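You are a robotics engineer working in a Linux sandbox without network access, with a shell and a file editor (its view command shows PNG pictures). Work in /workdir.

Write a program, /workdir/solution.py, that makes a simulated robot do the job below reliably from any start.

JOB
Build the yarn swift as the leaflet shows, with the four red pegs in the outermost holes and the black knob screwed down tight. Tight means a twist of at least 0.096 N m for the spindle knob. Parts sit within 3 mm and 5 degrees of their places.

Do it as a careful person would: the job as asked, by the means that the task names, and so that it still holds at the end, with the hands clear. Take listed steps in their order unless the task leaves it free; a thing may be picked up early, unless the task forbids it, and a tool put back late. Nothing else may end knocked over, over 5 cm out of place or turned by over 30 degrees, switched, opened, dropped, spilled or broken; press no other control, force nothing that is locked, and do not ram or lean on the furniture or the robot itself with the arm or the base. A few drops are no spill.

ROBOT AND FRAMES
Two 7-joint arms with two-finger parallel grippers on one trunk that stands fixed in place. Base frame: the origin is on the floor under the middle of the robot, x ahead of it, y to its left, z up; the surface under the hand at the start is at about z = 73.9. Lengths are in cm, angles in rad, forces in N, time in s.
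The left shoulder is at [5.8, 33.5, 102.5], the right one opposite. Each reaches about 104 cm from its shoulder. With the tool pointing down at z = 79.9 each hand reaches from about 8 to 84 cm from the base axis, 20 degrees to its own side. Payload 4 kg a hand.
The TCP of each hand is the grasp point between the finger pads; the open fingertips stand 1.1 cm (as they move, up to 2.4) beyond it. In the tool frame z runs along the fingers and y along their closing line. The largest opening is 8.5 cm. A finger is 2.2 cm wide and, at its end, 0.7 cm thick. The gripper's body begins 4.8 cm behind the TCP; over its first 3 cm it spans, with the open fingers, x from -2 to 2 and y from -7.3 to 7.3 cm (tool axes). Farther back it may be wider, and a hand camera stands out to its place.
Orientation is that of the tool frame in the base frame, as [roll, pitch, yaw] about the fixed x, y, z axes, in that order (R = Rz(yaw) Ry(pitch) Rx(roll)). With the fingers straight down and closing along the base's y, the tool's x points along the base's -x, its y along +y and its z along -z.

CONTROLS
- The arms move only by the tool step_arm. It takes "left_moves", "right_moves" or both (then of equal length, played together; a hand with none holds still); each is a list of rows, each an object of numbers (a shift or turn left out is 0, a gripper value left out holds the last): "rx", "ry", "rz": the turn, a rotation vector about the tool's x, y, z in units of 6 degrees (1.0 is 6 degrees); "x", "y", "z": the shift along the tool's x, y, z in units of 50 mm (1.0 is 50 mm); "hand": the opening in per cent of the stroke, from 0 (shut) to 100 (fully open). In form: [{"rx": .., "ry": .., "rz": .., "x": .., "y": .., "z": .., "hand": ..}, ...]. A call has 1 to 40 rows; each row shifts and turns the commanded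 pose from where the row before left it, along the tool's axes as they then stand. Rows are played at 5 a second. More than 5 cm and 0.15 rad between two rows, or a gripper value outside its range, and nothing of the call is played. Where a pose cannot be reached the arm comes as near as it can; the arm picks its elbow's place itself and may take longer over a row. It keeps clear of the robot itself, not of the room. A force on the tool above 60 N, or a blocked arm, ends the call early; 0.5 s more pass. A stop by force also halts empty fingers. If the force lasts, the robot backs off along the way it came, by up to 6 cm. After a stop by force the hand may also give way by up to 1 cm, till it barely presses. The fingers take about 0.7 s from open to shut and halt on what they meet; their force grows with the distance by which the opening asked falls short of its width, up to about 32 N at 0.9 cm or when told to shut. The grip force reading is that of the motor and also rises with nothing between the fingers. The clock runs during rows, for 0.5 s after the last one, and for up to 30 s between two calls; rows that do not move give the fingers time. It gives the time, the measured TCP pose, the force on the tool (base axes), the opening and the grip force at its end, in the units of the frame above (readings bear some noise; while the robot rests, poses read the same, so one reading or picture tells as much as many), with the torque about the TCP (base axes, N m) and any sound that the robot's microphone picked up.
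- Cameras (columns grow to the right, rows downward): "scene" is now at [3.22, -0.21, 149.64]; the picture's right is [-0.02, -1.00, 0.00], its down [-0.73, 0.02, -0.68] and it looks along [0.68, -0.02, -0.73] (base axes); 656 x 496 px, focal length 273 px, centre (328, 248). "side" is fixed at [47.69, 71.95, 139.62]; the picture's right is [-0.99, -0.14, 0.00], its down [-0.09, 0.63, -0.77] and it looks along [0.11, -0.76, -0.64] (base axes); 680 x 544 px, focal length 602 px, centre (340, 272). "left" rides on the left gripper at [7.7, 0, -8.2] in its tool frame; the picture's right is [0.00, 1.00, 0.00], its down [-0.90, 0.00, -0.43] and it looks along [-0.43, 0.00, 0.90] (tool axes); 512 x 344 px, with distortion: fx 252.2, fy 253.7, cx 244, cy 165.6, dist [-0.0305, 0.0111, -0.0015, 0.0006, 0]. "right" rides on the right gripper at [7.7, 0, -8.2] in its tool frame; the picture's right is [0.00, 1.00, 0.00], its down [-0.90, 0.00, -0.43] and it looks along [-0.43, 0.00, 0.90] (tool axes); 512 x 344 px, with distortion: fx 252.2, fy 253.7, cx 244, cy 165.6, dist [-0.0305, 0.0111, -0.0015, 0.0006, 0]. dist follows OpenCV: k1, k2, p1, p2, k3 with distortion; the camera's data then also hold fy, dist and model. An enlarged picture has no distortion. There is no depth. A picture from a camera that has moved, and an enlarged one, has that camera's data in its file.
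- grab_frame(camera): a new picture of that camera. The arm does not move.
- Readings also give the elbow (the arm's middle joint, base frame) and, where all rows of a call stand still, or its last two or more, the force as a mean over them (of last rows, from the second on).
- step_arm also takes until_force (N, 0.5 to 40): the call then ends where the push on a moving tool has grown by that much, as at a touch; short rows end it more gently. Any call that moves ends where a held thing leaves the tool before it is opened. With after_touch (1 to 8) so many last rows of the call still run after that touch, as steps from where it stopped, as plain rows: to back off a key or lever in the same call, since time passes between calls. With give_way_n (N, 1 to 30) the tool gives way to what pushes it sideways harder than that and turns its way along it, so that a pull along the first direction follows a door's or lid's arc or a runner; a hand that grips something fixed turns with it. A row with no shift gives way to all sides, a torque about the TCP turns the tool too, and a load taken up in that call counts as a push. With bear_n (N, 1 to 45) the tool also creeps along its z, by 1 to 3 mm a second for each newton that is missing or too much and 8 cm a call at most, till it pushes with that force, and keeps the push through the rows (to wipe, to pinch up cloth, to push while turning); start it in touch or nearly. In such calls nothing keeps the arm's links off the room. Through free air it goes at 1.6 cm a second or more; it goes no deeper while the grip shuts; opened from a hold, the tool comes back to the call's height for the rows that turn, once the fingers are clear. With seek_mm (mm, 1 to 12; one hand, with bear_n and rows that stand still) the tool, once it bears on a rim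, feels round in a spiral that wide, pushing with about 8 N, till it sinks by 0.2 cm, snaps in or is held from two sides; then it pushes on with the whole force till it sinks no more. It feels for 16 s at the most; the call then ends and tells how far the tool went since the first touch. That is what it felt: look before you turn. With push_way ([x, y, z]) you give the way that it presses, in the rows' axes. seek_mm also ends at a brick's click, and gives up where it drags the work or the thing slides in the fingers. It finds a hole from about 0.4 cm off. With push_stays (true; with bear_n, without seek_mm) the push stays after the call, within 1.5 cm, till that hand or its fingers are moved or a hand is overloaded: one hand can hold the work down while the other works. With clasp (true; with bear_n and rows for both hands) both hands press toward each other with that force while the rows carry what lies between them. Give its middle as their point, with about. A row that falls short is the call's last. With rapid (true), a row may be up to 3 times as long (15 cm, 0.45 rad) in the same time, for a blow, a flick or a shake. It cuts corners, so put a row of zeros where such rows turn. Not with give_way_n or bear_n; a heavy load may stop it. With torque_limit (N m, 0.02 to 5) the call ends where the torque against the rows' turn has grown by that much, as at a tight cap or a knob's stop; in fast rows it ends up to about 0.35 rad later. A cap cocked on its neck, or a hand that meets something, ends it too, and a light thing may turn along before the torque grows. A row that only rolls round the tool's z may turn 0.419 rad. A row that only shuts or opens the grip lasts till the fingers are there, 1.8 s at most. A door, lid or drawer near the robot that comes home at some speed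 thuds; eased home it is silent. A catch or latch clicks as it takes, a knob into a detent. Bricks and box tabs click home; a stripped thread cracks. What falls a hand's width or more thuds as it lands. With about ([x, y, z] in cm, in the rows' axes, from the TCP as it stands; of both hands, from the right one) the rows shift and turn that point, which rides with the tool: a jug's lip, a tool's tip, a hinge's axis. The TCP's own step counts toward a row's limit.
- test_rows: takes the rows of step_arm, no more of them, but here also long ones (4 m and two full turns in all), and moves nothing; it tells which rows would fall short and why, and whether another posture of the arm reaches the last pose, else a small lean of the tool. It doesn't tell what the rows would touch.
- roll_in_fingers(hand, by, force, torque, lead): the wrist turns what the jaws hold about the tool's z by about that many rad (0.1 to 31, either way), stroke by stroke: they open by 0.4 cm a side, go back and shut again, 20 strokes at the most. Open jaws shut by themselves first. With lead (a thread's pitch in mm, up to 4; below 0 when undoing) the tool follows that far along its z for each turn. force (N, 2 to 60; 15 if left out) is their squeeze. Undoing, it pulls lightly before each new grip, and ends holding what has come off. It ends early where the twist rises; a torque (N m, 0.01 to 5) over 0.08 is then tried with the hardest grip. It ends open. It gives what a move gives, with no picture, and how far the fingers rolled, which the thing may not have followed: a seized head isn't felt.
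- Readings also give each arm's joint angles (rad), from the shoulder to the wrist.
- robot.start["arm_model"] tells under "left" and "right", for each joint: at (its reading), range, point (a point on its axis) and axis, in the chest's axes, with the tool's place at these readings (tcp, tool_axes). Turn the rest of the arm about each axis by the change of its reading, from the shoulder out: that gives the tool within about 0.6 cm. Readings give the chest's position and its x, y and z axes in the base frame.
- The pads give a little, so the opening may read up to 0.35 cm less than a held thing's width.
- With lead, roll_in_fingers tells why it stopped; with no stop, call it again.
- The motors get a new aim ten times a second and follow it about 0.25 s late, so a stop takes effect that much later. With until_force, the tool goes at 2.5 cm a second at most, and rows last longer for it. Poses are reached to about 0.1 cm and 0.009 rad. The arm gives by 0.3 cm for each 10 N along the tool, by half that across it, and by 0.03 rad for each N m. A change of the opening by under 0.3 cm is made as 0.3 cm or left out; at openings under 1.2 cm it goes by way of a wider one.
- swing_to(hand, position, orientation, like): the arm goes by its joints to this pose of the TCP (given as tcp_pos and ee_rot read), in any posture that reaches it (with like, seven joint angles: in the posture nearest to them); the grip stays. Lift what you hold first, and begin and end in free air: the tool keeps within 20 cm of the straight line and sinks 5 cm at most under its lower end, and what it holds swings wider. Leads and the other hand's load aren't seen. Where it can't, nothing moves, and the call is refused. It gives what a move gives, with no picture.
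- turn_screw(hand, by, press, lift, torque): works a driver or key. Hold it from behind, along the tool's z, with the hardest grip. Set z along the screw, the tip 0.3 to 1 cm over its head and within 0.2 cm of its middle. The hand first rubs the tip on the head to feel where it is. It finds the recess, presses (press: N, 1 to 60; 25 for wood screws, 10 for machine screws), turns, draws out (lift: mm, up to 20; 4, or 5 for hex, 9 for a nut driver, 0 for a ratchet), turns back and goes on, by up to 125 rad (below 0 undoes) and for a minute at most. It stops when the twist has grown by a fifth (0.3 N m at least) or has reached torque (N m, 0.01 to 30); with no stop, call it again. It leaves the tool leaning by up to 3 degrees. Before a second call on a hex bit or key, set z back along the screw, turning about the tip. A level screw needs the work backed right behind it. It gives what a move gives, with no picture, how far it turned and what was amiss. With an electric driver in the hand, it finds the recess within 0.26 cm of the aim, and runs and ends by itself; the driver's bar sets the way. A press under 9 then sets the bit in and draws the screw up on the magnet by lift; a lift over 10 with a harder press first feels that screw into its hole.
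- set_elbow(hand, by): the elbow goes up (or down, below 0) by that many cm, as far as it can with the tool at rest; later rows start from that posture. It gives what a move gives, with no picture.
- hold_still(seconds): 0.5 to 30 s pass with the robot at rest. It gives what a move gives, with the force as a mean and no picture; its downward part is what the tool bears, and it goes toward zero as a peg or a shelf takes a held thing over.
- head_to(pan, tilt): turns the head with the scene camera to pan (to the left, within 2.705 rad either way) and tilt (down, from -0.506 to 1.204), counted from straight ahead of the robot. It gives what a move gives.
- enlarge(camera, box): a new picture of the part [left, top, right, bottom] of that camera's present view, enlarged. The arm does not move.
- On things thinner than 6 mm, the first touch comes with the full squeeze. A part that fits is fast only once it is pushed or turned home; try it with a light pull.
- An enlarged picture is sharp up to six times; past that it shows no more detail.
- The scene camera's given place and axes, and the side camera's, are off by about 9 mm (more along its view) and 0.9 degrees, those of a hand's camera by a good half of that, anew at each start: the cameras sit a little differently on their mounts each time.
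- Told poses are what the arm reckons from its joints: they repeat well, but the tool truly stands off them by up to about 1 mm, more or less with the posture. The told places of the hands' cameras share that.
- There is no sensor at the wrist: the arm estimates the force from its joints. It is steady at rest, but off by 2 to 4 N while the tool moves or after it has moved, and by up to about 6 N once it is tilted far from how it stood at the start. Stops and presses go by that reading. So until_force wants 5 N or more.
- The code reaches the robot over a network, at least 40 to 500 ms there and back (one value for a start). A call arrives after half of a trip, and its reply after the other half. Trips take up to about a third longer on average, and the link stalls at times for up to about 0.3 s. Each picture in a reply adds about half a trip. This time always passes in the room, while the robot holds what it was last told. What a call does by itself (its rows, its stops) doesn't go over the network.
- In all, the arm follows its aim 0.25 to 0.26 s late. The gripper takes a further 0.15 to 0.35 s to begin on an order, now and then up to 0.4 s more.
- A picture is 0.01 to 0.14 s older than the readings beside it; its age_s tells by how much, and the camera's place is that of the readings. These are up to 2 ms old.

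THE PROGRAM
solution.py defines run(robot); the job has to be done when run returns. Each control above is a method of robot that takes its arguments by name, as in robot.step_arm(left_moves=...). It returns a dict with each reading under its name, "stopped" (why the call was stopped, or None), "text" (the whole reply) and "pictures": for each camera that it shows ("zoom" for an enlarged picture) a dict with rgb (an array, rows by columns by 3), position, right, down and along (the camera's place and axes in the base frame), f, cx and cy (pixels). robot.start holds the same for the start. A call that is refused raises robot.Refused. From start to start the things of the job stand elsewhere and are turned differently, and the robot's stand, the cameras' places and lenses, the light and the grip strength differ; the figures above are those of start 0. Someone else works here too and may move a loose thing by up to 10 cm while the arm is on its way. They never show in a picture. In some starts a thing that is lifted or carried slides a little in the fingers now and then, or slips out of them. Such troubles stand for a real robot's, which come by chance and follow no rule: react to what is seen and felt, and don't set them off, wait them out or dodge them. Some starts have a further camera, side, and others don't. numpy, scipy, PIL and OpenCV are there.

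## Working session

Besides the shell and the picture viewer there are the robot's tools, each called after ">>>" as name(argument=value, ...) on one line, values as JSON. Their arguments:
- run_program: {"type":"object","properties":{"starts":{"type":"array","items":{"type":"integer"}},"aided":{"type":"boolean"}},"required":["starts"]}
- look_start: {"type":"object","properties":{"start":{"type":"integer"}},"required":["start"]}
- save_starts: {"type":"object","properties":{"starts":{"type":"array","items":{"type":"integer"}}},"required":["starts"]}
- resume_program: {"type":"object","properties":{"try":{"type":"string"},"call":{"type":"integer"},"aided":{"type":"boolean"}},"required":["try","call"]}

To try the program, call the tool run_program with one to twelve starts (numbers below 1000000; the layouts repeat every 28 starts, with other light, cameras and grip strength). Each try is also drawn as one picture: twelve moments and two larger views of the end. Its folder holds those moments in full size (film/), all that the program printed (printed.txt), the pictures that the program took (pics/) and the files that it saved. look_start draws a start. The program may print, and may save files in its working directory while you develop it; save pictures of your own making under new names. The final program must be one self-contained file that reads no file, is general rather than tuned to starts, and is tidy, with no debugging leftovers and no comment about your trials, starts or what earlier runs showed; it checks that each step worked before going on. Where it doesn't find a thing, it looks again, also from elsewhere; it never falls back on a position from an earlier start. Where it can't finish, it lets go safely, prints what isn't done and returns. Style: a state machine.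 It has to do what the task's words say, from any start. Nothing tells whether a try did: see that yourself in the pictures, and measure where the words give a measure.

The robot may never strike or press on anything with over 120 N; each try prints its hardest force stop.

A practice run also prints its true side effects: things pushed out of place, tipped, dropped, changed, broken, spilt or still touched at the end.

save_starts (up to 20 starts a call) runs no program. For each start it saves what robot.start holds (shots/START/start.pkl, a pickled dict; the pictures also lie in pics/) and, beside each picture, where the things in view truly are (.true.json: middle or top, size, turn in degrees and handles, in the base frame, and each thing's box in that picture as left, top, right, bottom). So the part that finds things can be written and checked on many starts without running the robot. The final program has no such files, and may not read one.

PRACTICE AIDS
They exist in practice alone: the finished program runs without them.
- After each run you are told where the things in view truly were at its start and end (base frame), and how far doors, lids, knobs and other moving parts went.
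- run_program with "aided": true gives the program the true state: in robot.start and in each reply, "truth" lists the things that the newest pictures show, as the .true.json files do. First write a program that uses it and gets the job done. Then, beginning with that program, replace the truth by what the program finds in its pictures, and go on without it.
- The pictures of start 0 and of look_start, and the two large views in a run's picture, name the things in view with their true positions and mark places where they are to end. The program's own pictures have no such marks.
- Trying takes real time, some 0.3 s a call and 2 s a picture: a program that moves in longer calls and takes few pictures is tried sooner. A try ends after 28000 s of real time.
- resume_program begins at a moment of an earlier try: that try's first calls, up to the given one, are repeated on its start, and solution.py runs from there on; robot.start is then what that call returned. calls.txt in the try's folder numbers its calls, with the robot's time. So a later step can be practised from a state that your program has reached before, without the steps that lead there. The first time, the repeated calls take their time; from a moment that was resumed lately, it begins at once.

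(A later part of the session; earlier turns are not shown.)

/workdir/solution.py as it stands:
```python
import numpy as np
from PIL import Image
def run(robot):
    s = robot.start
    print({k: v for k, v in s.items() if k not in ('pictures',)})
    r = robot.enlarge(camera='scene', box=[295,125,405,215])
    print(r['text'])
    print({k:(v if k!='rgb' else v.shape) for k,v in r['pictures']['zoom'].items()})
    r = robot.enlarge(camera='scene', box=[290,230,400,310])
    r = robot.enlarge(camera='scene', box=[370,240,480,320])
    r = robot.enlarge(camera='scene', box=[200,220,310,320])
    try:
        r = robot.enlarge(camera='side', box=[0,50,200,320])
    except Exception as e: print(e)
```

View /workdir/runs/002_start0/pics/003_zoom.png

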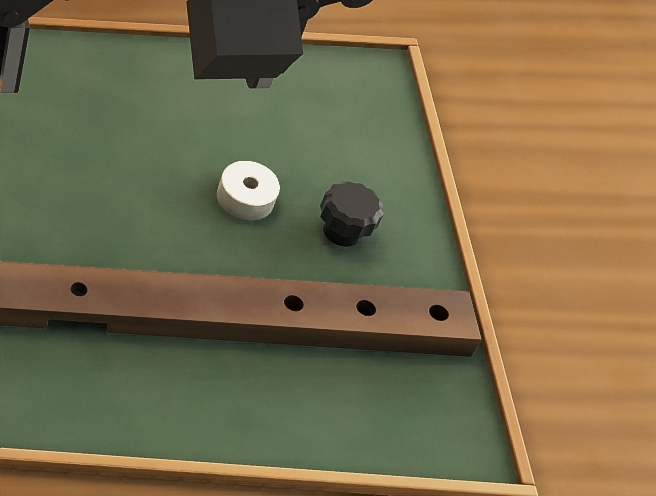

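View /workdir/runs/002_start0/pics/004_zoom.png

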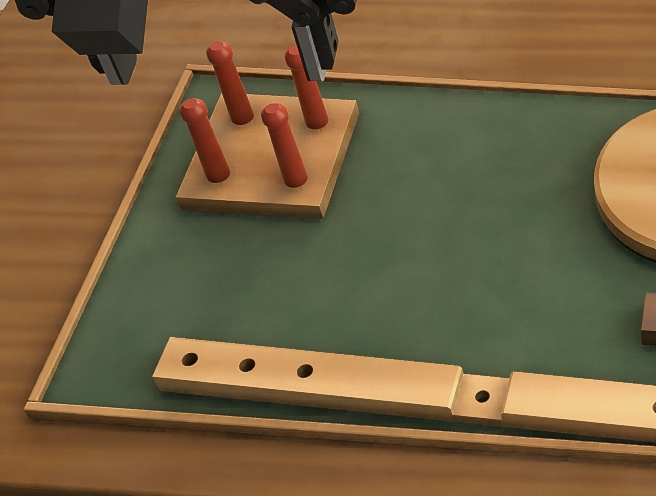

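View /workdir/runs/002_start0/pics/005_zoom.png

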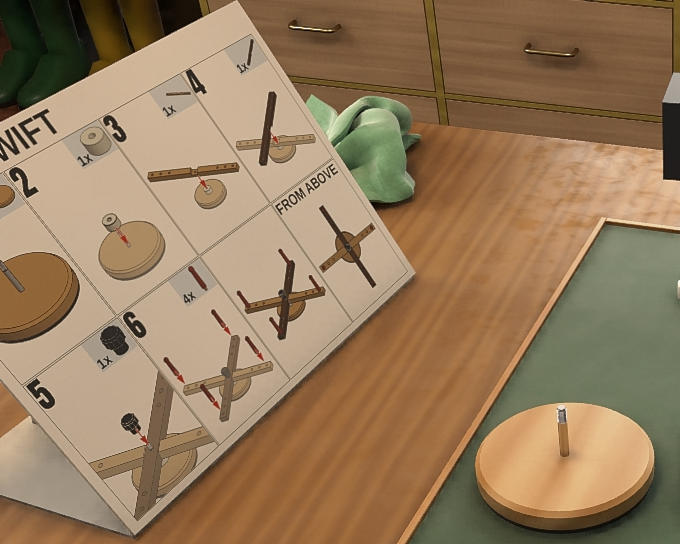

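```bash
cd /workdir; mkdir -p dev; cat > dev/list.py <<'EOF'
import json,pickle,glob,sys
import numpy as np
from PIL import Image
ims=[]
for s in range(20):
    st=pickle.load(open(f'shots/{s}/start.pkl','rb'))
    T={}
    for f in sorted(glob.glob(f'shots/{s}/pics/*.true.json')):
        for t in json.load(open(f))['things']:
            T[(t['name'],tuple(t['centre']))]=t
    print('== start',s, list(st['pictures'].keys()), st['left_tcp_pos'], st['right_tcp_pos'], st['head pan, tilt'], st['pictures']['scene']['f'], st['pictures']['left']['f'])
    for k,t in T.items():
        if 'peg' in t['name'] and sum('peg' in kk[0] for kk in list(T)[:list(T).index(k)])>0: 
            continue
        print('   ',t['name'],t['centre'],t['size'],t['yaw'],t['tilt'],t['foot_top_z'])
    ims.append(st['pictures']['scene']['rgb'])
for j in range(2):
  rows=[np.hstack([i[110:370,110:560] for i in ims[j*10+k*3:j*10+k*3+3]]) for k in range(3)]
  Image.fromarray(np.vstack(rows)).save(f'dev/m{j}.png')
EOF
python3 dev/list.py
```

```text
== start 0 ['scene', 'right', 'left', 'side'] [49.97, 21.37, 105.82] [43.57, -14.81, 106.16] [-0.024, 0.824] 273.2 252.2
    swift foot [67.4, -1.4, 78.0] [14.3, 14.3, 7.0] -96.0 0 [74.5, 81.5]
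    bearing collar [60.8, -29.8, 75.3] [3.2, 3.1, 1.5] -61.0 0 [74.5, 76.0]
    pale swift arm [50.0, 12.5, 75.4] [42.1, 3.1, 1.7] 82.0 0 [74.5, 76.2]
    dark swift arm [53.6, -18.7, 75.4] [42.1, 3.1, 1.7] -96.0 0 [74.5, 76.2]
    red swift peg [68.8, 33.0, 79.0] [1.8, 1.8, 8.6] -96.0 0 [74.7, 83.3]
    spindle knob [58.3, -34.7, 75.9] [3.2, 3.2, 2.9] -104.0 0 [74.5, 77.4]
    green project tray [61.4, -0.8, 74.9] [82.2, 31.5, 2.0] -96.0 0 [73.9, 75.9]
== start 1 ['scene', 'right', 'left', 'side'] [41.72, 64.04, 101.72] [48.81, -23.82, 107.19] [-0.18, 0.888] 260.5 252.2
    swift foot [67.3, -11.6, 78.8] [14.5, 14.5, 7.1] -98.0 0 [75.2, 82.3]
    bearing collar [64.5, -33.8, 76.0] [3.3, 3.1, 1.5] -43.0 0 [75.2, 76.8]
    pale swift arm [53.0, 9.9, 76.1] [42.4, 3.1, 1.7] 81.0 0 [75.2, 77.0]
    dark swift arm [52.9, -28.6, 76.1] [42.4, 3.1, 1.7] -98.0 0 [75.2, 77.0]
    red swift peg [69.8, 23.1, 79.8] [1.8, 1.8, 8.7] -98.0 0 [75.4, 84.1]
    spindle knob [59.8, -44.3, 76.7] [3.2, 3.2, 2.9] -79.0 0 [75.2, 78.1]
    green project tray [61.4, -10.8, 75.7] [82.9, 31.8, 2.0] -98.0 0 [74.7, 76.7]
== start 2 ['scene', 'right', 'left', 'side'] [44.27, 61.15, 105.71] [47.65, -26.07, 104.83] [-0.276, 0.826] 255.5 252.2
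    swift foot [65.1, -15.0, 78.9] [14.6, 14.6, 7.2] -95.0 0 [75.3, 82.5]
    bearing collar [63.6, -41.2, 76.1] [3.3, 3.2, 1.6] -52.0 0 [75.3, 76.9]
    pale swift arm [48.2, 0.0, 76.2] [42.9, 3.1, 1.8] -95.0 0 [75.3, 77.1]
    dark swift arm [51.4, -32.8, 76.2] [42.9, 3.1, 1.8] -95.0 0 [75.3, 77.1]
    red swift peg [66.3, 20.1, 79.9] [1.9, 1.9, 8.8] -95.0 0 [75.5, 84.3]
    spindle knob [59.1, -50.0, 76.8] [3.2, 3.2, 2.9] 87.0 0 [75.3, 78.2]
    green project tray [59.2, -14.4, 75.8] [83.8, 32.2, 2.0] -95.0 0 [74.7, 76.8]
== start 3 ['scene', 'right', 'left', 'side'] [48.34, 24.82, 104.9] [51.53, -17.26, 101.89] [-0.009, 0.923] 305.2 252.2
    swift foot [62.7, -1.1, 78.6] [14.6, 14.6, 7.1] -101.0 0 [75.0, 82.2]
    bearing collar [52.6, -25.6, 75.8] [3.3, 3.1, 1.6] 77.0 0 [75.0, 76.6]
    pale swift arm [48.5, 20.9, 75.9] [42.7, 3.1, 1.7] -101.0 0 [75.0, 76.8]
    dark swift arm [47.4, -17.5, 75.9] [42.7, 3.1, 1.7] -101.0 0 [75.0, 76.8]
    red swift peg [67.2, 33.6, 79.6] [1.8, 1.8, 8.7] -101.0 0 [75.2, 83.9]
    spindle knob [61.8, -27.4, 76.5] [3.2, 3.2, 2.9] 126.0 0 [75.0, 77.9]
    green project tray [56.8, 0.0, 75.5] [83.4, 32.0, 2.0] -101.0 0 [74.4, 76.5]
== start 4 ['scene', 'right', 'left', 'side'] [52.36, 14.56, 100.86] [42.1, -18.53, 107.89] [-0.079, 1.044] 303.3 252.2
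    swift foot [62.0, -11.8, 78.2] [14.1, 14.1, 6.9] -93.0 0 [74.7, 81.6]
    bearing collar [58.3, -34.3, 75.5] [3.2, 3.0, 1.5] 38.0 0 [74.7, 76.2]
    pale swift arm [45.4, 7.6, 75.6] [41.3, 3.0, 1.7] -93.0 0 [74.7, 76.4]
    dark swift arm [49.1, -29.3, 75.6] [41.3, 3.0, 1.7] -93.0 0 [74.7, 76.4]
    red swift peg [61.8, 22.1, 79.1] [1.8, 1.8, 8.5] -93.0 0 [74.9, 83.4]
    spindle knob [53.4, -46.6, 76.1] [3.1, 3.1, 2.8] -179.0 0 [74.7, 77.5]
    green project tray [56.0, -11.4, 75.1] [80.8, 31.0, 2.0] -93.0 0 [74.2, 76.1]
== start 5 ['scene', 'right', 'left', 'side'] [49.23, 23.01, 103.1] [44.14, -12.99, 108.3] [-0.075, 0.904] 252.8 252.2
    swift foot [64.7, -5.7, 78.3] [14.8, 14.8, 7.2] -96.0 0 [74.6, 81.9]
    bearing collar [55.9, -27.8, 75.4] [3.3, 3.2, 1.6] 155.0 0 [74.6, 76.2]
    pale swift arm [48.6, 15.4, 75.5] [43.3, 3.1, 1.8] -96.0 0 [74.6, 76.4]
    dark swift arm [50.5, -23.4, 75.5] [43.3, 3.1, 1.8] -96.0 0 [74.6, 76.4]
    red swift peg [66.5, 29.8, 79.3] [1.9, 1.9, 8.9] -96.0 0 [74.8, 83.7]
    spindle knob [57.6, -42.3, 76.1] [3.2, 3.2, 3.0] 30.0 0 [74.6, 77.6]
    green project tray [58.7, -5.0, 75.1] [84.6, 32.5, 2.1] -96.0 0 [74.0, 76.1]
== start 6 ['scene', 'right', 'left', 'side'] [49.6, 46.4, 103.4] [37.55, 2.58, 108.13] [0.328, 0.918] 259.3 252.2
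    swift foot [60.5, 17.3, 77.7] [14.5, 14.5, 7.1] -87.0 0 [74.1, 81.2]
    bearing collar [64.7, -6.7, 74.9] [3.3, 3.1, 1.5] 17.0 0 [74.1, 75.7]
    pale swift arm [41.4, 35.1, 75.0] [42.5, 3.1, 1.7] -87.0 0 [74.1, 75.8]
    dark swift arm [49.6, -2.1, 75.0] [42.5, 3.1, 1.7] -87.0 0 [74.1, 75.8]
    red swift peg [56.4, 51.9, 78.6] [1.8, 1.8, 8.7] -87.0 0 [74.3, 83.0]
    spindle knob [65.3, -12.8, 75.6] [3.2, 3.2, 2.9] -110.0 0 [74.1, 77.0]
    green project tray [54.5, 17.0, 74.5] [83.0, 31.8, 2.0] -87.0 0 [73.5, 75.6]
== start 7 ['scene', 'right', 'left', 'side'] [29.56, 58.74, 108.3] [49.57, -22.34, 102.24] [0.01, 0.768] 335.1 252.2
    swift foot [64.8, -2.2, 78.5] [14.1, 14.1, 6.9] -100.0 0 [75.0, 81.9]
    bearing collar [60.0, -25.8, 75.8] [3.2, 3.0, 1.5] 140.0 0 [75.0, 76.5]
    pale swift arm [49.3, 16.0, 75.9] [41.4, 3.0, 1.7] -100.0 0 [75.0, 76.7]
    dark swift arm [50.0, -18.3, 75.9] [41.4, 3.0, 1.7] -100.0 0 [75.0, 76.7]
    red swift peg [68.3, 31.6, 79.4] [1.8, 1.8, 8.5] -100.0 0 [75.2, 83.7]
    spindle knob [55.5, -43.8, 75.9] [3.1, 3.1, 2.8] 49.0 0 [74.4, 77.3]
    green project tray [58.8, -1.2, 75.4] [80.9, 31.1, 2.0] -100.0 0 [74.4, 76.4]
== start 8 ['scene', 'right', 'left', 'side'] [48.78, 23.93, 106.42] [44.65, -10.92, 104.51] [0.003, 0.935] 259.4 252.2
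    swift foot [61.1, -3.0, 78.4] [13.9, 13.9, 6.8] -90.0 0 [75.0, 81.8]
    bearing collar [64.6, -30.4, 75.7] [3.2, 3.0, 1.5] 114.0 0 [75.0, 76.5]
    pale swift arm [43.6, 15.1, 75.8] [40.8, 3.0, 1.7] -90.0 0 [75.0, 76.7]
    dark swift arm [49.2, -21.0, 75.8] [40.8, 3.0, 1.7] -90.0 0 [75.0, 76.7]
    red swift peg [59.0, 30.3, 79.4] [1.8, 1.8, 8.3] -90.0 0 [75.2, 83.5]
    spindle knob [60.3, -35.8, 76.4] [3.1, 3.1, 2.8] 81.0 0 [75.0, 77.8]
    green project tray [55.1, -3.0, 75.4] [79.7, 30.6, 1.9] -90.0 0 [74.5, 76.4]
== start 9 ['scene', 'right', 'left', 'side'] [54.69, 51.68, 100.23] [49.26, -52.46, 106.78] [0.377, 0.873] 252.5 252.2
    swift foot [74.4, 14.7, 77.2] [14.4, 14.4, 7.1] -86.0 0 [73.6, 80.7]
    bearing collar [73.7, -16.5, 74.4] [3.3, 3.1, 1.5] 155.0 0 [73.6, 75.2]
    pale swift arm [55.2, 32.4, 74.5] [42.4, 3.1, 1.7] -86.0 0 [73.6, 75.4]
    dark swift arm [63.6, -4.7, 74.5] [42.4, 3.1, 1.7] -86.0 0 [73.6, 75.4]
    red swift peg [70.1, 49.2, 78.2] [1.8, 1.8, 8.7] -86.0 0 [73.8, 82.5]
    spindle knob [71.8, -10.6, 75.1] [3.2, 3.2, 2.9] 107.0 0 [73.6, 76.5]
== start 10 ['scene', 'right', 'left', 'side'] [37.98, 67.9, 104.55] [42.17, -18.3, 106.87] [-0.08, 0.859] 247.1 252.2
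    swift foot [70.5, -3.6, 78.0] [14.0, 14.0, 6.8] -94.0 0 [74.5, 81.4]
    bearing collar [66.3, -39.3, 75.3] [3.2, 3.0, 1.5] -164.0 0 [74.5, 76.0]
    pale swift arm [54.3, 15.9, 75.4] [41.0, 3.0, 1.7] -94.0 0 [74.5, 76.2]
    dark swift arm [57.4, -20.8, 75.4] [41.0, 3.0, 1.7] -94.0 0 [74.5, 76.2]
    red swift peg [70.8, 30.0, 78.9] [1.8, 1.8, 8.4] -94.0 0 [74.7, 83.1]
    spindle knob [72.4, -34.9, 75.9] [3.1, 3.1, 2.8] 28.0 0 [74.5, 77.3]
    green project tray [64.5, -3.1, 75.0] [80.1, 30.7, 2.0] -94.0 0 [74.0, 75.9]
== start 11 ['scene', 'right', 'left', 'side'] [57.73, 36.7, 99.11] [43.19, -15.83, 106.71] [-0.082, 0.96] 254.8 252.2
    swift foot [63.3, -0.1, 77.3] [14.1, 14.1, 6.9] -87.0 0 [73.8, 80.7]
    bearing collar [63.9, -23.8, 74.6] [3.2, 3.0, 1.5] -167.0 0 [73.8, 75.3]
    pale swift arm [44.5, 17.1, 74.7] [41.2, 3.0, 1.7] -87.0 0 [73.8, 75.5]
    dark swift arm [52.6, -19.0, 74.7] [41.2, 3.0, 1.7] -87.0 0 [73.8, 75.5]
    red swift peg [59.0, 33.5, 78.2] [1.8, 1.8, 8.4] -87.0 0 [74.0, 82.4]
    spindle knob [69.3, -38.4, 75.2] [3.1, 3.1, 2.8] -3.0 0 [73.8, 76.6]
    green project tray [57.3, -0.4, 74.2] [80.6, 30.9, 2.0] -87.0 0 [73.3, 75.2]
== start 12 ['scene', 'right', 'left', 'side'] [46.99, 41.5, 103.62] [37.48, -3.07, 102.81] [0.211, 0.813] 273.5 252.2
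    swift foot [76.6, 15.4, 78.6] [14.4, 14.4, 7.1] -82.0 0 [75.1, 82.2]
    bearing collar [76.8, -16.6, 75.9] [3.3, 3.1, 1.5] -14.0 0 [75.1, 76.6]
    pale swift arm [56.1, 31.3, 76.0] [42.2, 3.1, 1.7] -82.0 0 [75.1, 76.8]
    dark swift arm [67.5, -4.8, 76.0] [42.2, 3.1, 1.7] -82.0 0 [75.1, 76.8]
    red swift peg [69.4, 49.3, 79.6] [1.8, 1.8, 8.6] -82.0 0 [75.3, 83.9]
    spindle knob [73.2, -10.5, 76.5] [3.2, 3.2, 2.9] 112.0 0 [75.1, 78.0]
    green project tray [70.6, 14.5, 75.5] [82.5, 31.7, 2.0] -82.0 0 [74.5, 76.5]
== start 13 ['scene', 'right', 'left', 'side'] [49.72, 45.25, 102.71] [50.55, -49.42, 108.68] [0.255, 0.82] 336.9 252.2
    swift foot [74.9, 20.9, 78.0] [14.9, 14.9, 7.3] -78.0 0 [74.4, 81.6]
    bearing collar [77.1, -10.5, 75.1] [3.4, 3.2, 1.6] 98.0 0 [74.4, 75.9]
    pale swift arm [53.0, 36.0, 75.2] [43.6, 3.2, 1.8] -78.0 0 [74.4, 76.1]
    dark swift arm [67.0, -0.5, 75.2] [43.6, 3.2, 1.8] -78.0 0 [74.4, 76.1]
    red swift peg [65.6, 55.4, 79.0] [1.9, 1.9, 8.9] -78.0 0 [74.6, 83.5]
    spindle knob [81.8, -5.4, 75.8] [3.3, 3.3, 3.0] -54.0 0 [74.4, 77.3]
    green project tray [69.1, 19.7, 74.8] [85.1, 32.7, 2.1] -78.0 0 [73.8, 75.8]
== start 14 ['scene', 'right', 'left', 'side'] [52.86, 36.14, 100.57] [37.23, -5.51, 103.57] [0.161, 0.897] 246.8 252.2
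    swift foot [64.4, 6.3, 78.4] [14.4, 14.4, 7.1] -87.0 0 [74.9, 82.0]
    bearing collar [65.2, -16.9, 75.7] [3.3, 3.1, 1.5] 122.0 0 [74.9, 76.4]
    pale swift arm [45.4, 24.0, 75.8] [42.3, 3.1, 1.7] -87.0 0 [74.9, 76.6]
    dark swift arm [53.5, -13.1, 75.8] [42.3, 3.1, 1.7] -87.0 0 [74.9, 76.6]
    red swift peg [60.3, 40.7, 79.4] [1.8, 1.8, 8.7] -87.0 0 [75.1, 83.7]
    spindle knob [68.9, -27.8, 76.3] [3.2, 3.2, 2.9] 14.0 0 [74.9, 77.8]
    green project tray [58.4, 6.0, 75.3] [82.7, 31.7, 2.0] -87.0 0 [74.3, 76.3]
== start 15 ['scene', 'right', 'left', 'side'] [43.02, 45.64, 109.83] [37.62, 0.55, 106.44] [0.291, 0.838] 311.6 252.2
    swift foot [70.6, 18.6, 78.0] [14.2, 14.2, 7.0] -77.0 0 [74.5, 81.5]
    bearing collar [80.9, -9.3, 75.3] [3.2, 3.1, 1.5] -178.0 0 [74.5, 76.0]
    pale swift arm [49.1, 32.7, 75.4] [41.8, 3.0, 1.7] -77.0 0 [74.5, 76.2]
    dark swift arm [63.1, -2.1, 75.4] [41.8, 3.0, 1.7] -77.0 0 [74.5, 76.2]
    red swift peg [60.9, 51.4, 79.0] [1.8, 1.8, 8.5] -77.0 0 [74.7, 83.3]
    spindle knob [72.5, -17.4, 76.0] [3.1, 3.1, 2.8] 130.0 0 [74.5, 77.4]
== start 16 ['scene', 'right', 'left', 'side'] [44.59, 58.71, 107.12] [37.42, 4.11, 99.11] [0.319, 0.902] 283.1 252.2
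    swift foot [63.0, 18.8, 78.3] [14.9, 14.9, 7.3] -75.0 0 [74.7, 82.0]
    bearing collar [66.8, -16.5, 75.5] [3.4, 3.2, 1.6] 149.0 0 [74.7, 76.3]
    pale swift arm [40.2, 32.8, 75.6] [43.8, 3.2, 1.8] -75.0 0 [74.7, 76.5]
    dark swift arm [56.2, -3.0, 75.6] [43.8, 3.2, 1.8] -75.0 0 [74.7, 76.5]
    red swift peg [51.8, 52.9, 79.4] [1.9, 1.9, 9.0] -75.0 0 [74.9, 83.8]
    spindle knob [71.6, -3.2, 76.2] [3.3, 3.3, 3.0] 150.0 0 [74.7, 77.7]
    green project tray [57.2, 17.3, 75.1] [85.5, 32.8, 2.1] -75.0 0 [74.1, 76.2]
== start 17 ['scene', 'right', 'left', 'side'] [45.68, 42.99, 104.21] [37.6, -1.52, 101.58] [0.225, 0.878] 280.0 252.2
    swift foot [70.0, 20.1, 77.6] [14.1, 14.1, 6.9] -76.0 0 [74.1, 81.0]
    bearing collar [70.8, -6.3, 74.9] [3.2, 3.0, 1.5] -32.0 0 [74.1, 75.6]
    pale swift arm [48.4, 33.7, 75.0] [41.3, 3.0, 1.7] -76.0 0 [74.1, 75.8]
    dark swift arm [62.8, -0.5, 75.0] [41.3, 3.0, 1.7] -76.0 0 [74.1, 75.8]
    red swift peg [59.8, 52.4, 78.5] [1.8, 1.8, 8.5] -76.0 0 [74.3, 82.8]
    spindle knob [72.6, -15.8, 75.5] [3.1, 3.1, 2.8] 80.0 0 [74.1, 76.9]
    green project tray [64.1, 18.7, 74.5] [80.7, 31.0, 2.0] -76.0 0 [73.6, 75.5]
== start 18 ['scene', 'right', 'left', 'side'] [44.48, 41.43, 105.87] [45.8, -4.03, 99.1] [0.243, 0.857] 307.0 252.2
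    swift foot [70.7, 16.8, 77.3] [14.3, 14.3, 7.0] -78.0 0 [73.8, 80.8]
    bearing collar [77.2, -4.8, 74.6] [3.3, 3.1, 1.5] -54.0 0 [73.8, 75.3]
    pale swift arm [49.1, 31.2, 74.7] [42.1, 3.1, 1.7] -78.0 0 [73.8, 75.5]
    dark swift arm [63.0, -4.0, 74.7] [42.1, 3.1, 1.7] -78.0 0 [73.8, 75.5]
    red swift peg [61.2, 50.0, 78.3] [1.8, 1.8, 8.6] -78.0 0 [74.0, 82.6]
    spindle knob [80.7, -11.5, 75.2] [3.2, 3.2, 2.9] -160.0 0 [73.8, 76.7]
    green project tray [64.8, 15.5, 74.2] [82.2, 31.6, 2.0] -78.0 0 [73.2, 75.2]
== start 19 ['scene', 'right', 'left', 'side'] [46.56, 40.93, 107.98] [37.36, -4.11, 107.56] [0.099, 0.864] 287.0 252.2
    swift foot [71.6, 10.6, 79.0] [14.7, 14.7, 7.2] -81.0 0 [75.4, 82.6]
    bearing collar [80.5, -22.4, 76.1] [3.3, 3.2, 1.6] -111.0 0 [75.4, 76.9]
    pale swift arm [50.5, 26.6, 76.2] [43.2, 3.1, 1.8] -81.0 0 [75.4, 77.1]
    dark swift arm [62.8, -10.2, 76.2] [43.2, 3.1, 1.8] -81.0 0 [75.4, 77.1]
    red swift peg [63.9, 45.2, 80.0] [1.9, 1.9, 8.8] -81.0 0 [75.6, 84.4]
    spindle knob [58.3, -14.4, 76.8] [3.2, 3.2, 2.9] 78.0 0 [75.4, 78.3]
```

View /workdir/dev/m0.png

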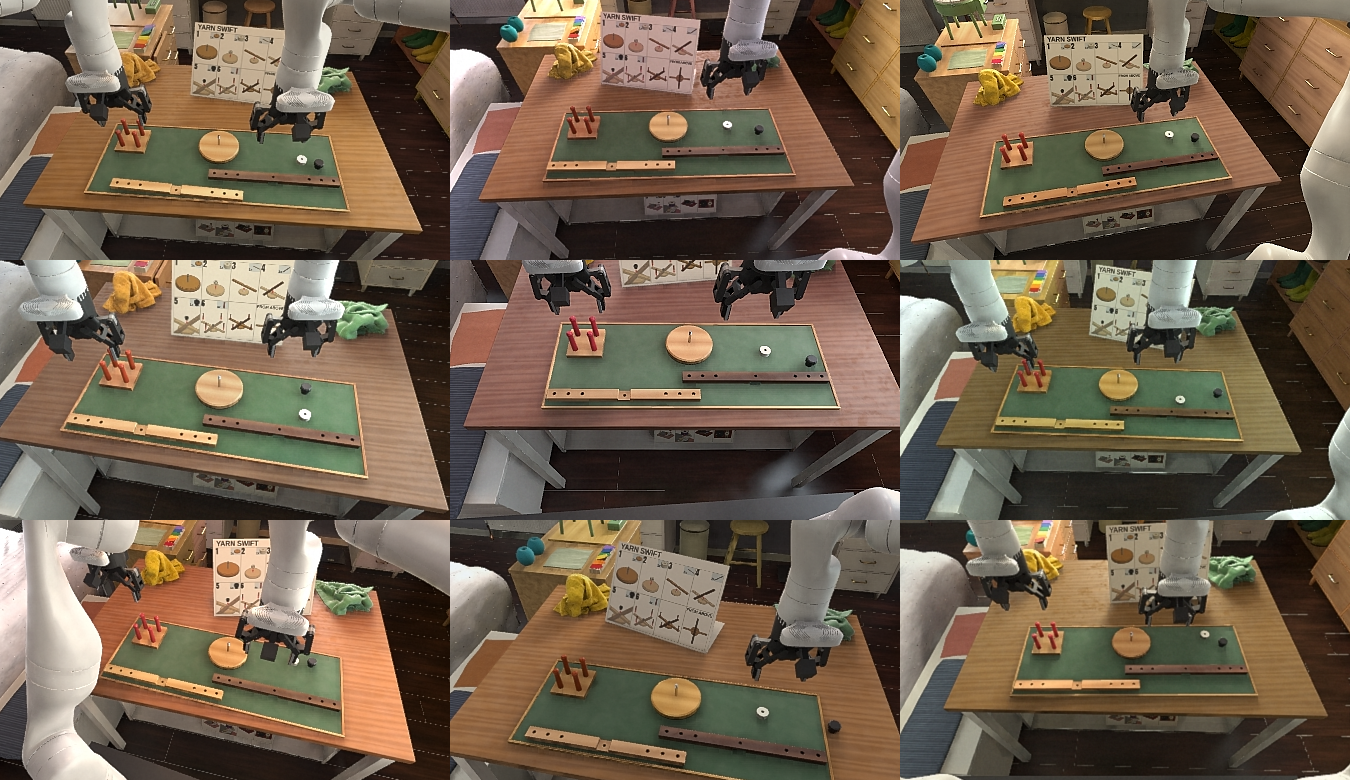

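View /workdir/dev/m1.png

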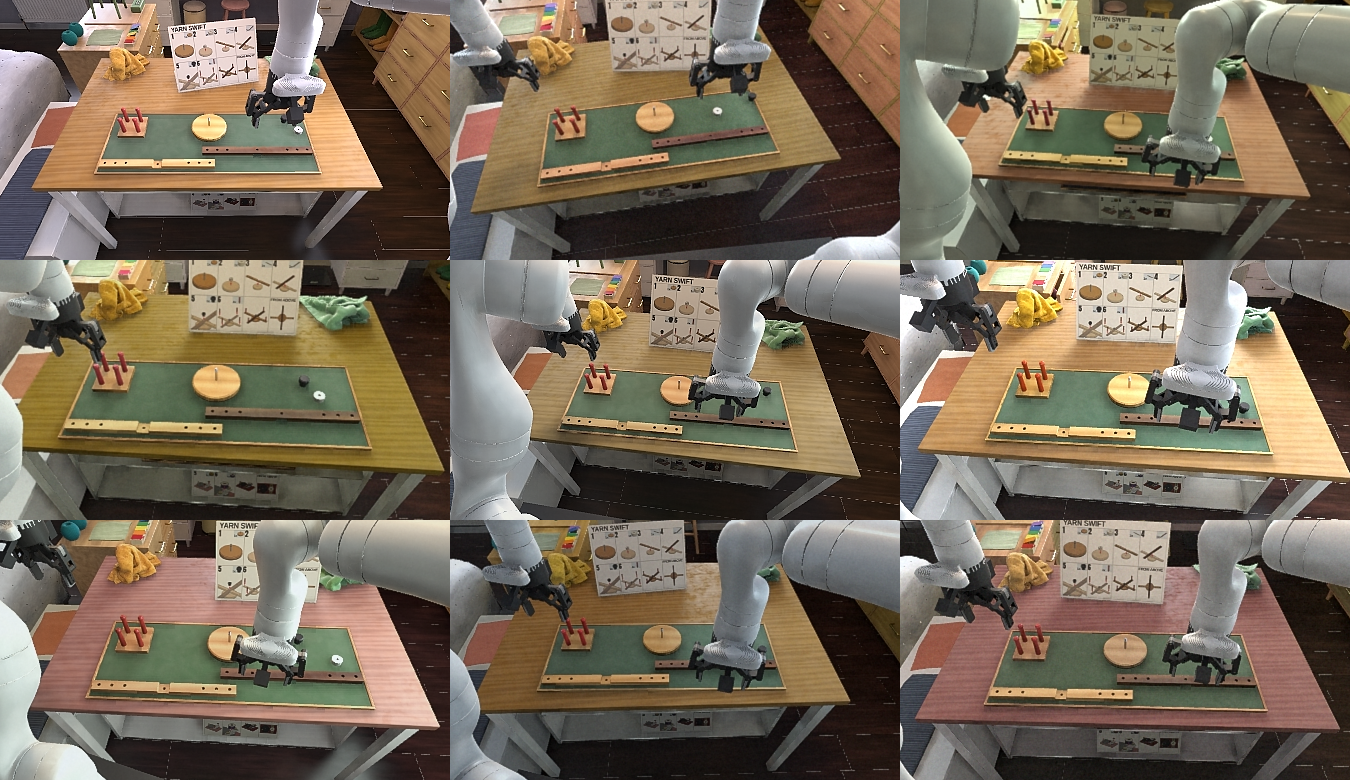

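>>> look_start(start=7)

```text
time_s: 0.0
left_tcp_pos: [29.56, 58.74, 108.3]
left_ee_rot: [3.141, 0.0, 3.141]
left_wrist_force: [0.0, 0.0, 0.0]
left_wrist_torque: [0.0, 0.0, 0.0]
left_width: 8.52
left_finger_force: 0.1
left_joint angles: [-0.838, 0.093, -0.005, 1.642, 0.0, 1.405, -2.309]
left_elbow: [8.19, 36.21, 144.4]
right_tcp_pos: [49.57, -22.34, 102.24]
right_ee_rot: [3.14, 0.002, 3.142]
right_wrist_force: [0.0, -0.1, 0.0]
right_wrist_torque: [0.04, 0.0, 0.08]
right_width: 8.52
right_finger_force: 0.1
right_joint angles: [-0.316, 0.49, -0.871, 1.477, 0.377, 1.347, 2.562]
right_elbow: [24.21, -39.69, 139.8]
chest position: [0.01, 0.01, 102.48]
chest axes: [[1.0, 0.0002, 0.0], [-0.0002, 1.0, 0.0], [0.0, 0.0, 1.0]]
head pan, tilt: [0.01, 0.768]
pictures: runs/003_start7/pics/000_scene.png, runs/003_start7/pics/000_right.png, runs/003_start7/pics/000_left.png, runs/003_start7/pics/000_side.png
```

```bash
cd /workdir; cat > dev/base.py <<'EOF'
import time
import numpy as np
import cv2
from scipy.spatial.transform import Rotation as Rot

def down(yaw, lean=0.0):
    """Tool orientation: fingers down, camera looking along the heading yaw; lean tips the fingers that way."""
    return (Rot.from_euler('z', yaw) * Rot.from_euler('y', np.pi - lean)).as_matrix()

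class Arm:
    def __init__(self, robot, side, st):
        self.robot, self.side = robot, side
        self.read(st)
        self.cp, self.cR = self.p.copy(), self.R.copy()
    def read(self, r):
        s = self.side
        self.last = r
        self.p = np.array(r[s + '_tcp_pos'], float)
        self.R = Rot.from_euler('xyz', r[s + '_ee_rot']).as_matrix()
        self.w = r[s + '_width']; self.F = np.array(r[s + '_wrist_force']); self.T = np.array(r[s + '_wrist_torque'])
        self.q = r[s + '_joint angles']
    def rows(self, p, R, width=None, step=3.0, turn=0.14, n=None):
        p = np.asarray(p, float)
        rv = Rot.from_matrix(self.cR.T @ R).as_rotvec()
        n = n or int(max(1, np.ceil(np.linalg.norm(p - self.cp) / step), np.ceil(np.linalg.norm(rv) / turn)))
        out = []
        dp = (p - self.cp) / n
        Rk = self.cR
        for k in range(n):
            d = Rk.T @ dp / 5
            r = np.degrees(rv / n) / 6
            row = dict(x=d[0], y=d[1], z=d[2], rx=r[0], ry=r[1], rz=r[2])
            if width is not None: row['hand'] = float(np.clip(width / 8.5 * 100, 0, 100))
            out.append({a: float(b) for a, b in row.items()})
            Rk = Rk @ Rot.from_rotvec(rv / n).as_matrix()
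        self.cp, self.cR = p.copy(), R.copy()
        return out
    def play(self, rows, **kw):
        for i in range(0, len(rows), 40):
            r = self.robot.step_arm(**{self.side + '_moves': rows[i:i + 40]}, **kw)
            self.read(r)
            if r['stopped']: break
        return r
    def go(self, p, R=None, width=None, step=3.0, n=None, tail=0, **kw):
        t=time.time()
        R = self.cR if R is None else R
        r = self.play(self.rows(p, R, width, step, n=n) + [{'x': 0.0}] * tail, **kw)
        print(self.side, 'go', np.round(p, 2), 'got', self.p, 'rot err', np.round(Rot.from_matrix(self.R @ R.T).as_rotvec(), 4), 'w', self.w, 'F', self.F, 'T', self.T, 'stop', r['stopped'], 't', r['time_s'], list(r.get('pictures', {})), 'real %.1f' % (time.time()-t))
        return r
    def grip(self, width, tail=0):
        r = self.play([{'hand': float(np.clip(width / 8.5 * 100, 0, 100))}] + [{'x': 0.0}] * tail)
        print(self.side, 'grip', width, '->', self.w, r[self.side + '_finger_force'], 'F', self.F, r['stopped'], 't', r['time_s'])
        return r

def truth(r, name):
    return [t for t in r['truth'] if name in t['name']]
EOF
cat > dev/e1.py <<'EOF'
def run(robot):
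    s = robot.start
    L = Arm(robot, 'left', s); R = Arm(robot, 'right', s)
    foot = np.array(truth(s, 'foot')[0]['centre'])
    col = np.array(truth(s, 'collar')[0]['centre'])
    knob = np.array(truth(s, 'knob')[0]['centre'])
    r = R.go([foot[0]-2, foot[1], 88], down(0))
    print(r['text'])
    print(r.keys())
    t=time.time(); r = robot.grab_frame(camera='right'); print(time.time()-t, r['text'], r.keys())
    t=time.time(); r = robot.enlarge(camera='right', box=[170,110,320,260]); print(time.time()-t, r['text'], r.keys())
    r = R.go([foot[0]-3, foot[1], 80+4], down(0, 0.9))
    r = robot.grab_frame(camera='right')
    r = R.go([foot[0]-3, foot[1], 92], down(0))
    r = R.go([col[0], col[1]-2, 83], down(0))
    r = robot.grab_frame(camera='right')
    peg = np.array(truth(s, 'peg')[2]['centre'])
    r = L.go([peg[0], peg[1], 90], down(np.radians(-6)), width=4)
    r = robot.grab_frame(camera='left')
    r = L.go([peg[0], peg[1], 81.5], step=1.5)
    L.grip(0)
    r = robot.grab_frame(camera='left')
    r = L.go([peg[0], peg[1], 82.5], step=0.2)
    r = L.go([peg[0], peg[1], 92], step=1.5)
    r = robot.grab_frame(camera='left')
    print(r.get('truth'))
    r = robot.enlarge(camera='left', box=[170,130,320,260])
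    r = robot.enlarge(camera='side', box=[130,280,300,500])
EOF
cat dev/base.py dev/e1.py > solution.py
```

```text
(no output)
```

>>> run_program(starts=[0], aided=true)

```text
start 0: the program ran to its end; ended at 23 s after 18 calls; force stops 0; side effects: wj peg3 is still touched; picture: runs/004_start0/film.png
truly, at the start (base frame, cm): swift foot middle [67.4, -1.4, 78.0], turned -96.0 degrees; bearing collar middle [60.8, -29.8, 75.3], turned -61.0 degrees; pale swift arm middle [50.0, 12.5, 75.4], turned 82.0 degrees; dark swift arm middle [53.6, -18.7, 75.4], turned -96.0 degrees; red swift peg middle [68.8, 33.0, 79.0], turned -96.0 degrees; red swift peg middle [74.5, 32.5, 79.0], turned -96.0 degrees; red swift peg middle [68.2, 27.3, 79.0], turned -96.0 degrees; red swift peg middle [73.9, 26.8, 79.0], turned -96.0 degrees; spindle knob middle [58.3, -34.7, 75.9], turned -104.0 degrees; green project tray middle [61.4, -0.8, 74.9], turned -96.0 degrees
truly, at the end (base frame, cm): swift foot middle [67.4, -1.4, 78.0], turned -96.0 degrees; bearing collar middle [60.8, -29.8, 75.3], turned -61.0 degrees; pale swift arm middle [50.0, 12.5, 75.4], turned 82.0 degrees; dark swift arm middle [53.6, -18.7, 75.4], turned -96.0 degrees; red swift peg middle [68.8, 33.0, 79.0], turned -96.0 degrees; red swift peg middle [74.5, 32.5, 79.0], turned -96.0 degrees; red swift peg middle [68.2, 27.3, 89.5], turned -96.0 degrees; red swift peg middle [73.9, 26.8, 79.0], turned -96.0 degrees; spindle knob middle [58.3, -34.7, 75.9], turned -104.0 degrees; green project tray middle [61.4, -0.8, 74.9], turned -96.0 degrees
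.36 84.  ] rot err [-0.001  -0.      0.0003] w 8.53 F [ 0.8 -1.8 -0.7] T [ 0.08 -0.25  0.12] stop None t 6.4 [] real 2.1
right go [64.4 -1.4 92. ] got [64.35 -1.38 92.1 ] rot err [0.0016 0.     0.0016] w 8.53 F [ 0.1 -0.3 -0.2] T [-0.12 -0.01 -0.03] stop None t 9.6 [] real 2.0
right go [ 60.8 -31.8  83. ] got [ 60.68 -31.73  82.98] rot err [0.0036 0.     0.0016] w 8.53 F [-0.2 -1.2  0.7] T [ 0.34 -0.11 -0.03] stop None t 12.5 [] real 2.0
left go [68.2 27.3 90. ] got [68.16 27.27 89.86] rot err [-0.0018 -0.0018  0.0051] w 4.0 F [-2.1 -1.6 -0.3] T [ 0.34 -0.42 -0.02] stop None t 15.3 [] real 1.8
left go [68.2 27.3 81.5] got [68.2  27.31 81.4 ] rot err [-0.0016  0.0002 -0.0019] w 4.0 F [-3.   1.6 -0.7] T [-0.12 -0.37 -0.09] stop None t 17.3 [] real 1.2
left grip 0 -> 1.77 31.8 F [-3.   2.  -0.8] None t 18.8
left go [68.2 27.3 82.5] got [68.15 27.31 82.42] rot err [-0.0016  0.0002 -0.0019] w 1.77 F [-2.2  0.4 -0.3] T [ 0.02 -0.33 -0.1 ] stop None t 20.6 [] real 2.0
left go [68.2 27.3 92. ] got [68.2  27.3  91.98] rot err [-0.0016  0.0002 -0.0019] w 1.77 F [-2.4  0.3 -0.7] T [ 0.16 -0.4  -0.01] stop None t 22.8 [] real 2.2
[{'name': 'swift foot', 'centre': [67.4, -1.4, 78.0], 'size': [14.3, 14.3, 7.0], 'yaw': -96.0, 'tilt': 0, 'foot_top_z': [74.5, 81.5]}, {'name': 'bearing collar', 'centre': [60.8, -29.8, 75.3], 'size': [3.2, 3.1, 1.5], 'yaw': -61.0, 'tilt': 0, 'foot_top_z': [74.5, 76.0]}, {'name': 'pale swift arm', 'centre': [50.0, 12.5, 75.4], 'size': [42.1, 3.1, 1.7], 'yaw': 82.0, 'tilt': 0, 'foot_top_z': [74.5, 76.2]}, {'name': 'dark swift arm', 'centre': [53.6, -18.7, 75.4], 'size': [42.1, 3.1, 1.7], 'yaw': -96.0, 'tilt': 0, 'foot_top_z': [74.5, 76.2]}, {'name': 'red swift peg', 'centre': [68.8, 33.0, 79.0], 'size': [1.8, 1.8, 8.6], 'yaw': -96.0, 'tilt': 0, 'foot_top_z':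 [74.7, 83.3]}, {'name': 'red swift peg', 'centre': [74.5, 32.5, 79.0], 'size': [1.8, 1.8, 8.6], 'yaw': -96.0, 'tilt': 0, 'foot_top_z': [74.7, 83.3]}, {'name': 'red swift peg', 'centre': [68.2, 27.3, 89.5], 'size': [1.8, 1.8, 8.6], 'yaw': -96.0, 'tilt': 0, 'foot_top_z': [85.2, 93.8]}, {'name': 'red swift peg', 'centre': [73.9, 26.8, 79.0], 'size': [1.8, 1.8, 8.6], 'yaw': -96.0, 'tilt': 0, 'foot_top_z': [74.7, 83.3]}, {'name': 'spindle knob', 'centre': [58.3, -34.7, 75.9], 'size': [3.2, 3.2, 2.9], 'yaw': -104.0, 'tilt': 0, 'foot_top_z': [74.5, 77.4]}, {'name': 'green project tray', 'centre': [61.4, -0.8, 74.9], 'size': [82.2, 31.5, 2.0], 'yaw': -96.0, 'tilt': 0, 'foot_top_z': [73.9, 75.9]}]
```

```bash
cd /workdir; head -c 4200 runs/004_start0/printed.txt | cut -c1-600; cat > dev/mont.py <<'EOF'
import sys,glob,os
from PIL import Image, ImageDraw
out=sys.argv[1]; cols=int(sys.argv[2]); fs=sys.argv[3:]
ims=[Image.open(f).convert('RGB') for f in fs]
W=int(os.environ.get('W',512)); H=int(os.environ.get('H',W*344//512))
rows=(len(ims)+cols-1)//cols
M=Image.new('RGB',(cols*W,rows*H))
for i,(im,f) in enumerate(zip(ims,fs)):
    s=min(W/im.width,H/im.height)
    im=im.resize((int(im.width*s),int(im.height*s)),Image.LANCZOS) if s!=1 else im
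    ImageDraw.Draw(im).text((3,3),'/'.join(f.split('/')[-3:]).replace('pics/',''),fill=(255,255,0))
    M.paste(im,((i%cols)*W,(i//cols)*H))
M.save(out)
EOF
ls runs/004_start0/pics; python3 dev/mont.py dev/m.png 3 $(ls runs/004_start0/pics/*.png | grep -v 000_)
```

```text
right go [65.4 -1.4 88. ] got [65.25 -1.31 88.03] rot err [-0.0006 -0.      0.0016] w 8.53 F [-0.3  1.2  0.1] T [-0.07 -0.17 -0.09] stop None t 2.9 [] real 1.9
time_s: 2.9
left_tcp_pos: [49.96, 21.37, 105.83]
left_ee_rot: [-3.141, 0.0, 3.141]
left_wrist_force: [-1.2, 1.0, -0.4]
left_wrist_torque: [-0.08, -0.26, 0.01]
left_width: 8.53
left_finger_force: 0.0
left_joint angles: [-0.295, 0.492, -0.911, 1.365, 0.386, 1.468, 2.546]
left_elbow: [24.38, 39.38, 139.81]
right_tcp_pos: [65.25, -1.31, 88.03]
right_ee_rot: [-3.141, 0.0, -3.14]
right_wrist_force: [-0.3, 1.2, 0.1]
right_wrist_torque: [-0.07, -0.17, -0.09]
right_width: 8.53
right_finger_force: 0.1
right_joint angles: [0.349, 1.082, -0.501, 0.681, 0.442, 1.45, 2.484]
right_elbow: [41.0, -20.91, 122.49]
right joints allow a turn about the tool's z of: [5.934, -0.698]
chest position: [0.01, -0.01, 102.49]
chest axes: [[1.0, 0.0, 0.0], [0.0, 1.0, 0.0], [0.0, 0.0, 1.0]]
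head pan, tilt: [-0.024, 0.824]
dict_keys(['stopped', 'text', 'time_s', 'left_tcp_pos', 'left_ee_rot', 'left_wrist_force', 'left_wrist_torque', 'left_width', 'left_finger_force', 'left_joint angles', 'left_elbow', 'right_tcp_pos', 'right_ee_rot', 'right_wrist_force', 'right_wrist_torque', 'right_width', 'right_finger_force', 'right_joint angles', 'right_elbow', "right joints allow a turn about the tool's z of", 'chest position', 'chest axes', 'head pan, tilt', 'truth', 'pictures'])
0.5306062698364258 taken dict_keys(['stopped', 'text', 'taken', 'truth', 'pictures'])
0.416003942489624 2.30 times; it has an f, cx and cy of its own dict_keys(['stopped', 'text', '2.30 times; it has an f, cx and cy of its own', 'truth', 'pictures'])
right go [64.4 -1.4 84. ] got [64.35 -1.36 84.  ] rot err [-0.001  -0.      0.0003] w 8.53 F [ 0.8 -1.8 -0.7] T [ 0.08 -0.25  0.12] stop None t 6.4 [] real 2.1
right go [64.4 -1.4 92. ] got [64.35 -1.38 92.1 ] rot err [0.0016 0.     0.0016] w 8.53 F [ 0.1 -0.3 -0.2] T [-0.12 -0.01 -0.03] stop None t 9.6 [] real 2.0
right go [ 60.8 -31.8  83. ] got [ 60.68 -31.73  82.98] rot err [0.0036 0.     0.0016] w 8.53 F [-0.2 -1.2  0.7] T [ 0.34 -0.11 -0.03] stop None t 12.5 [] real 2.0
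left go [68.2 27.3 90. ] got [68.16 27.27 89.86] rot err [-0.0018 -0.0018  0.0051] w 4.0 F [-2.1 -1.6 -0.3] T [ 0.34 -0.42 -0.02] stop None t 15.3 [] real 1.8
left go [68.2 27.3 81.5] got [68.2  27.31 81.4 ] rot err [-0.0016  0.0002 -0.0019] w 4.0 F [-3.   1.6 -0.7] T [-0.12 -0.37 -0.09] stop None t 17.3 [] real 1.2
left grip 0 -> 1.77 31.8 F [-3.   2.  -0.8] None t 18.8
left go [68.2 27.3 82.5] got [68.15 27.31 82.42] rot err [-0.0016  0.0002 -0.0019] w 1.77 F [-2.2  0.4 -0.3] T [ 0.02 -0.33 -0.1 ] stop None t 20.6 [] real 2.0
left go [68.2 27.3 92. ] got [68.2  27.3  91.98] rot err [-0.0016  0.0002 -0.0019] w 1.77 F [-2.4  0.3 -0.7] T [ 0.16 -0.4  -0.01] stop None t 22.8 [] real 2.2
[{'name': 'swift foot', 'centre': [67.4, -1.4, 78.0], 'size': [14.3, 14.3, 7.0], 'yaw': -96.0, 'tilt': 0, 'foot_top_z': [74.5, 81.5]}, {'name': 'bearing collar', 'centre': [60.8, -29.8, 75.3], 'size': [3.2, 3.1, 1.5], 'yaw': -61.0, 'tilt': 0, 'foot_top_z': [74.5, 76.0]}, {'name': 'pale swift arm', 'centre': [50.0, 12.5, 75.4], 'size': [42.1, 3.1, 1.7], 'yaw': 82.0, 'tilt': 0, 'foot_top_z': [74.5, 76.2]}, {'name': 'dark swift arm', 'centre': [53.6, -18.7, 75.4], 'size': [42.1, 3.1, 1.7], 'yaw': -96.0, 'tilt': 0, 'foot_top_z': [74.5, 76.2]}, {'name': 'red swift peg', 'centre': [68.8, 33.0, 79.0]
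000_left.json
000_left.png
000_right.json
000_right.png
000_scene.json
000_scene.png
000_side.json
000_side.png
002_right.json
002_right.png
003_zoom.json
003_zoom.png
006_right.json
006_right.png
010_right.json
010_right.png
012_left.json
012_left.png
016_left.json
016_left.png
019_left.json
019_left.png
020_zoom.json
020_zoom.png
021_zoom.json
021_zoom.png
```

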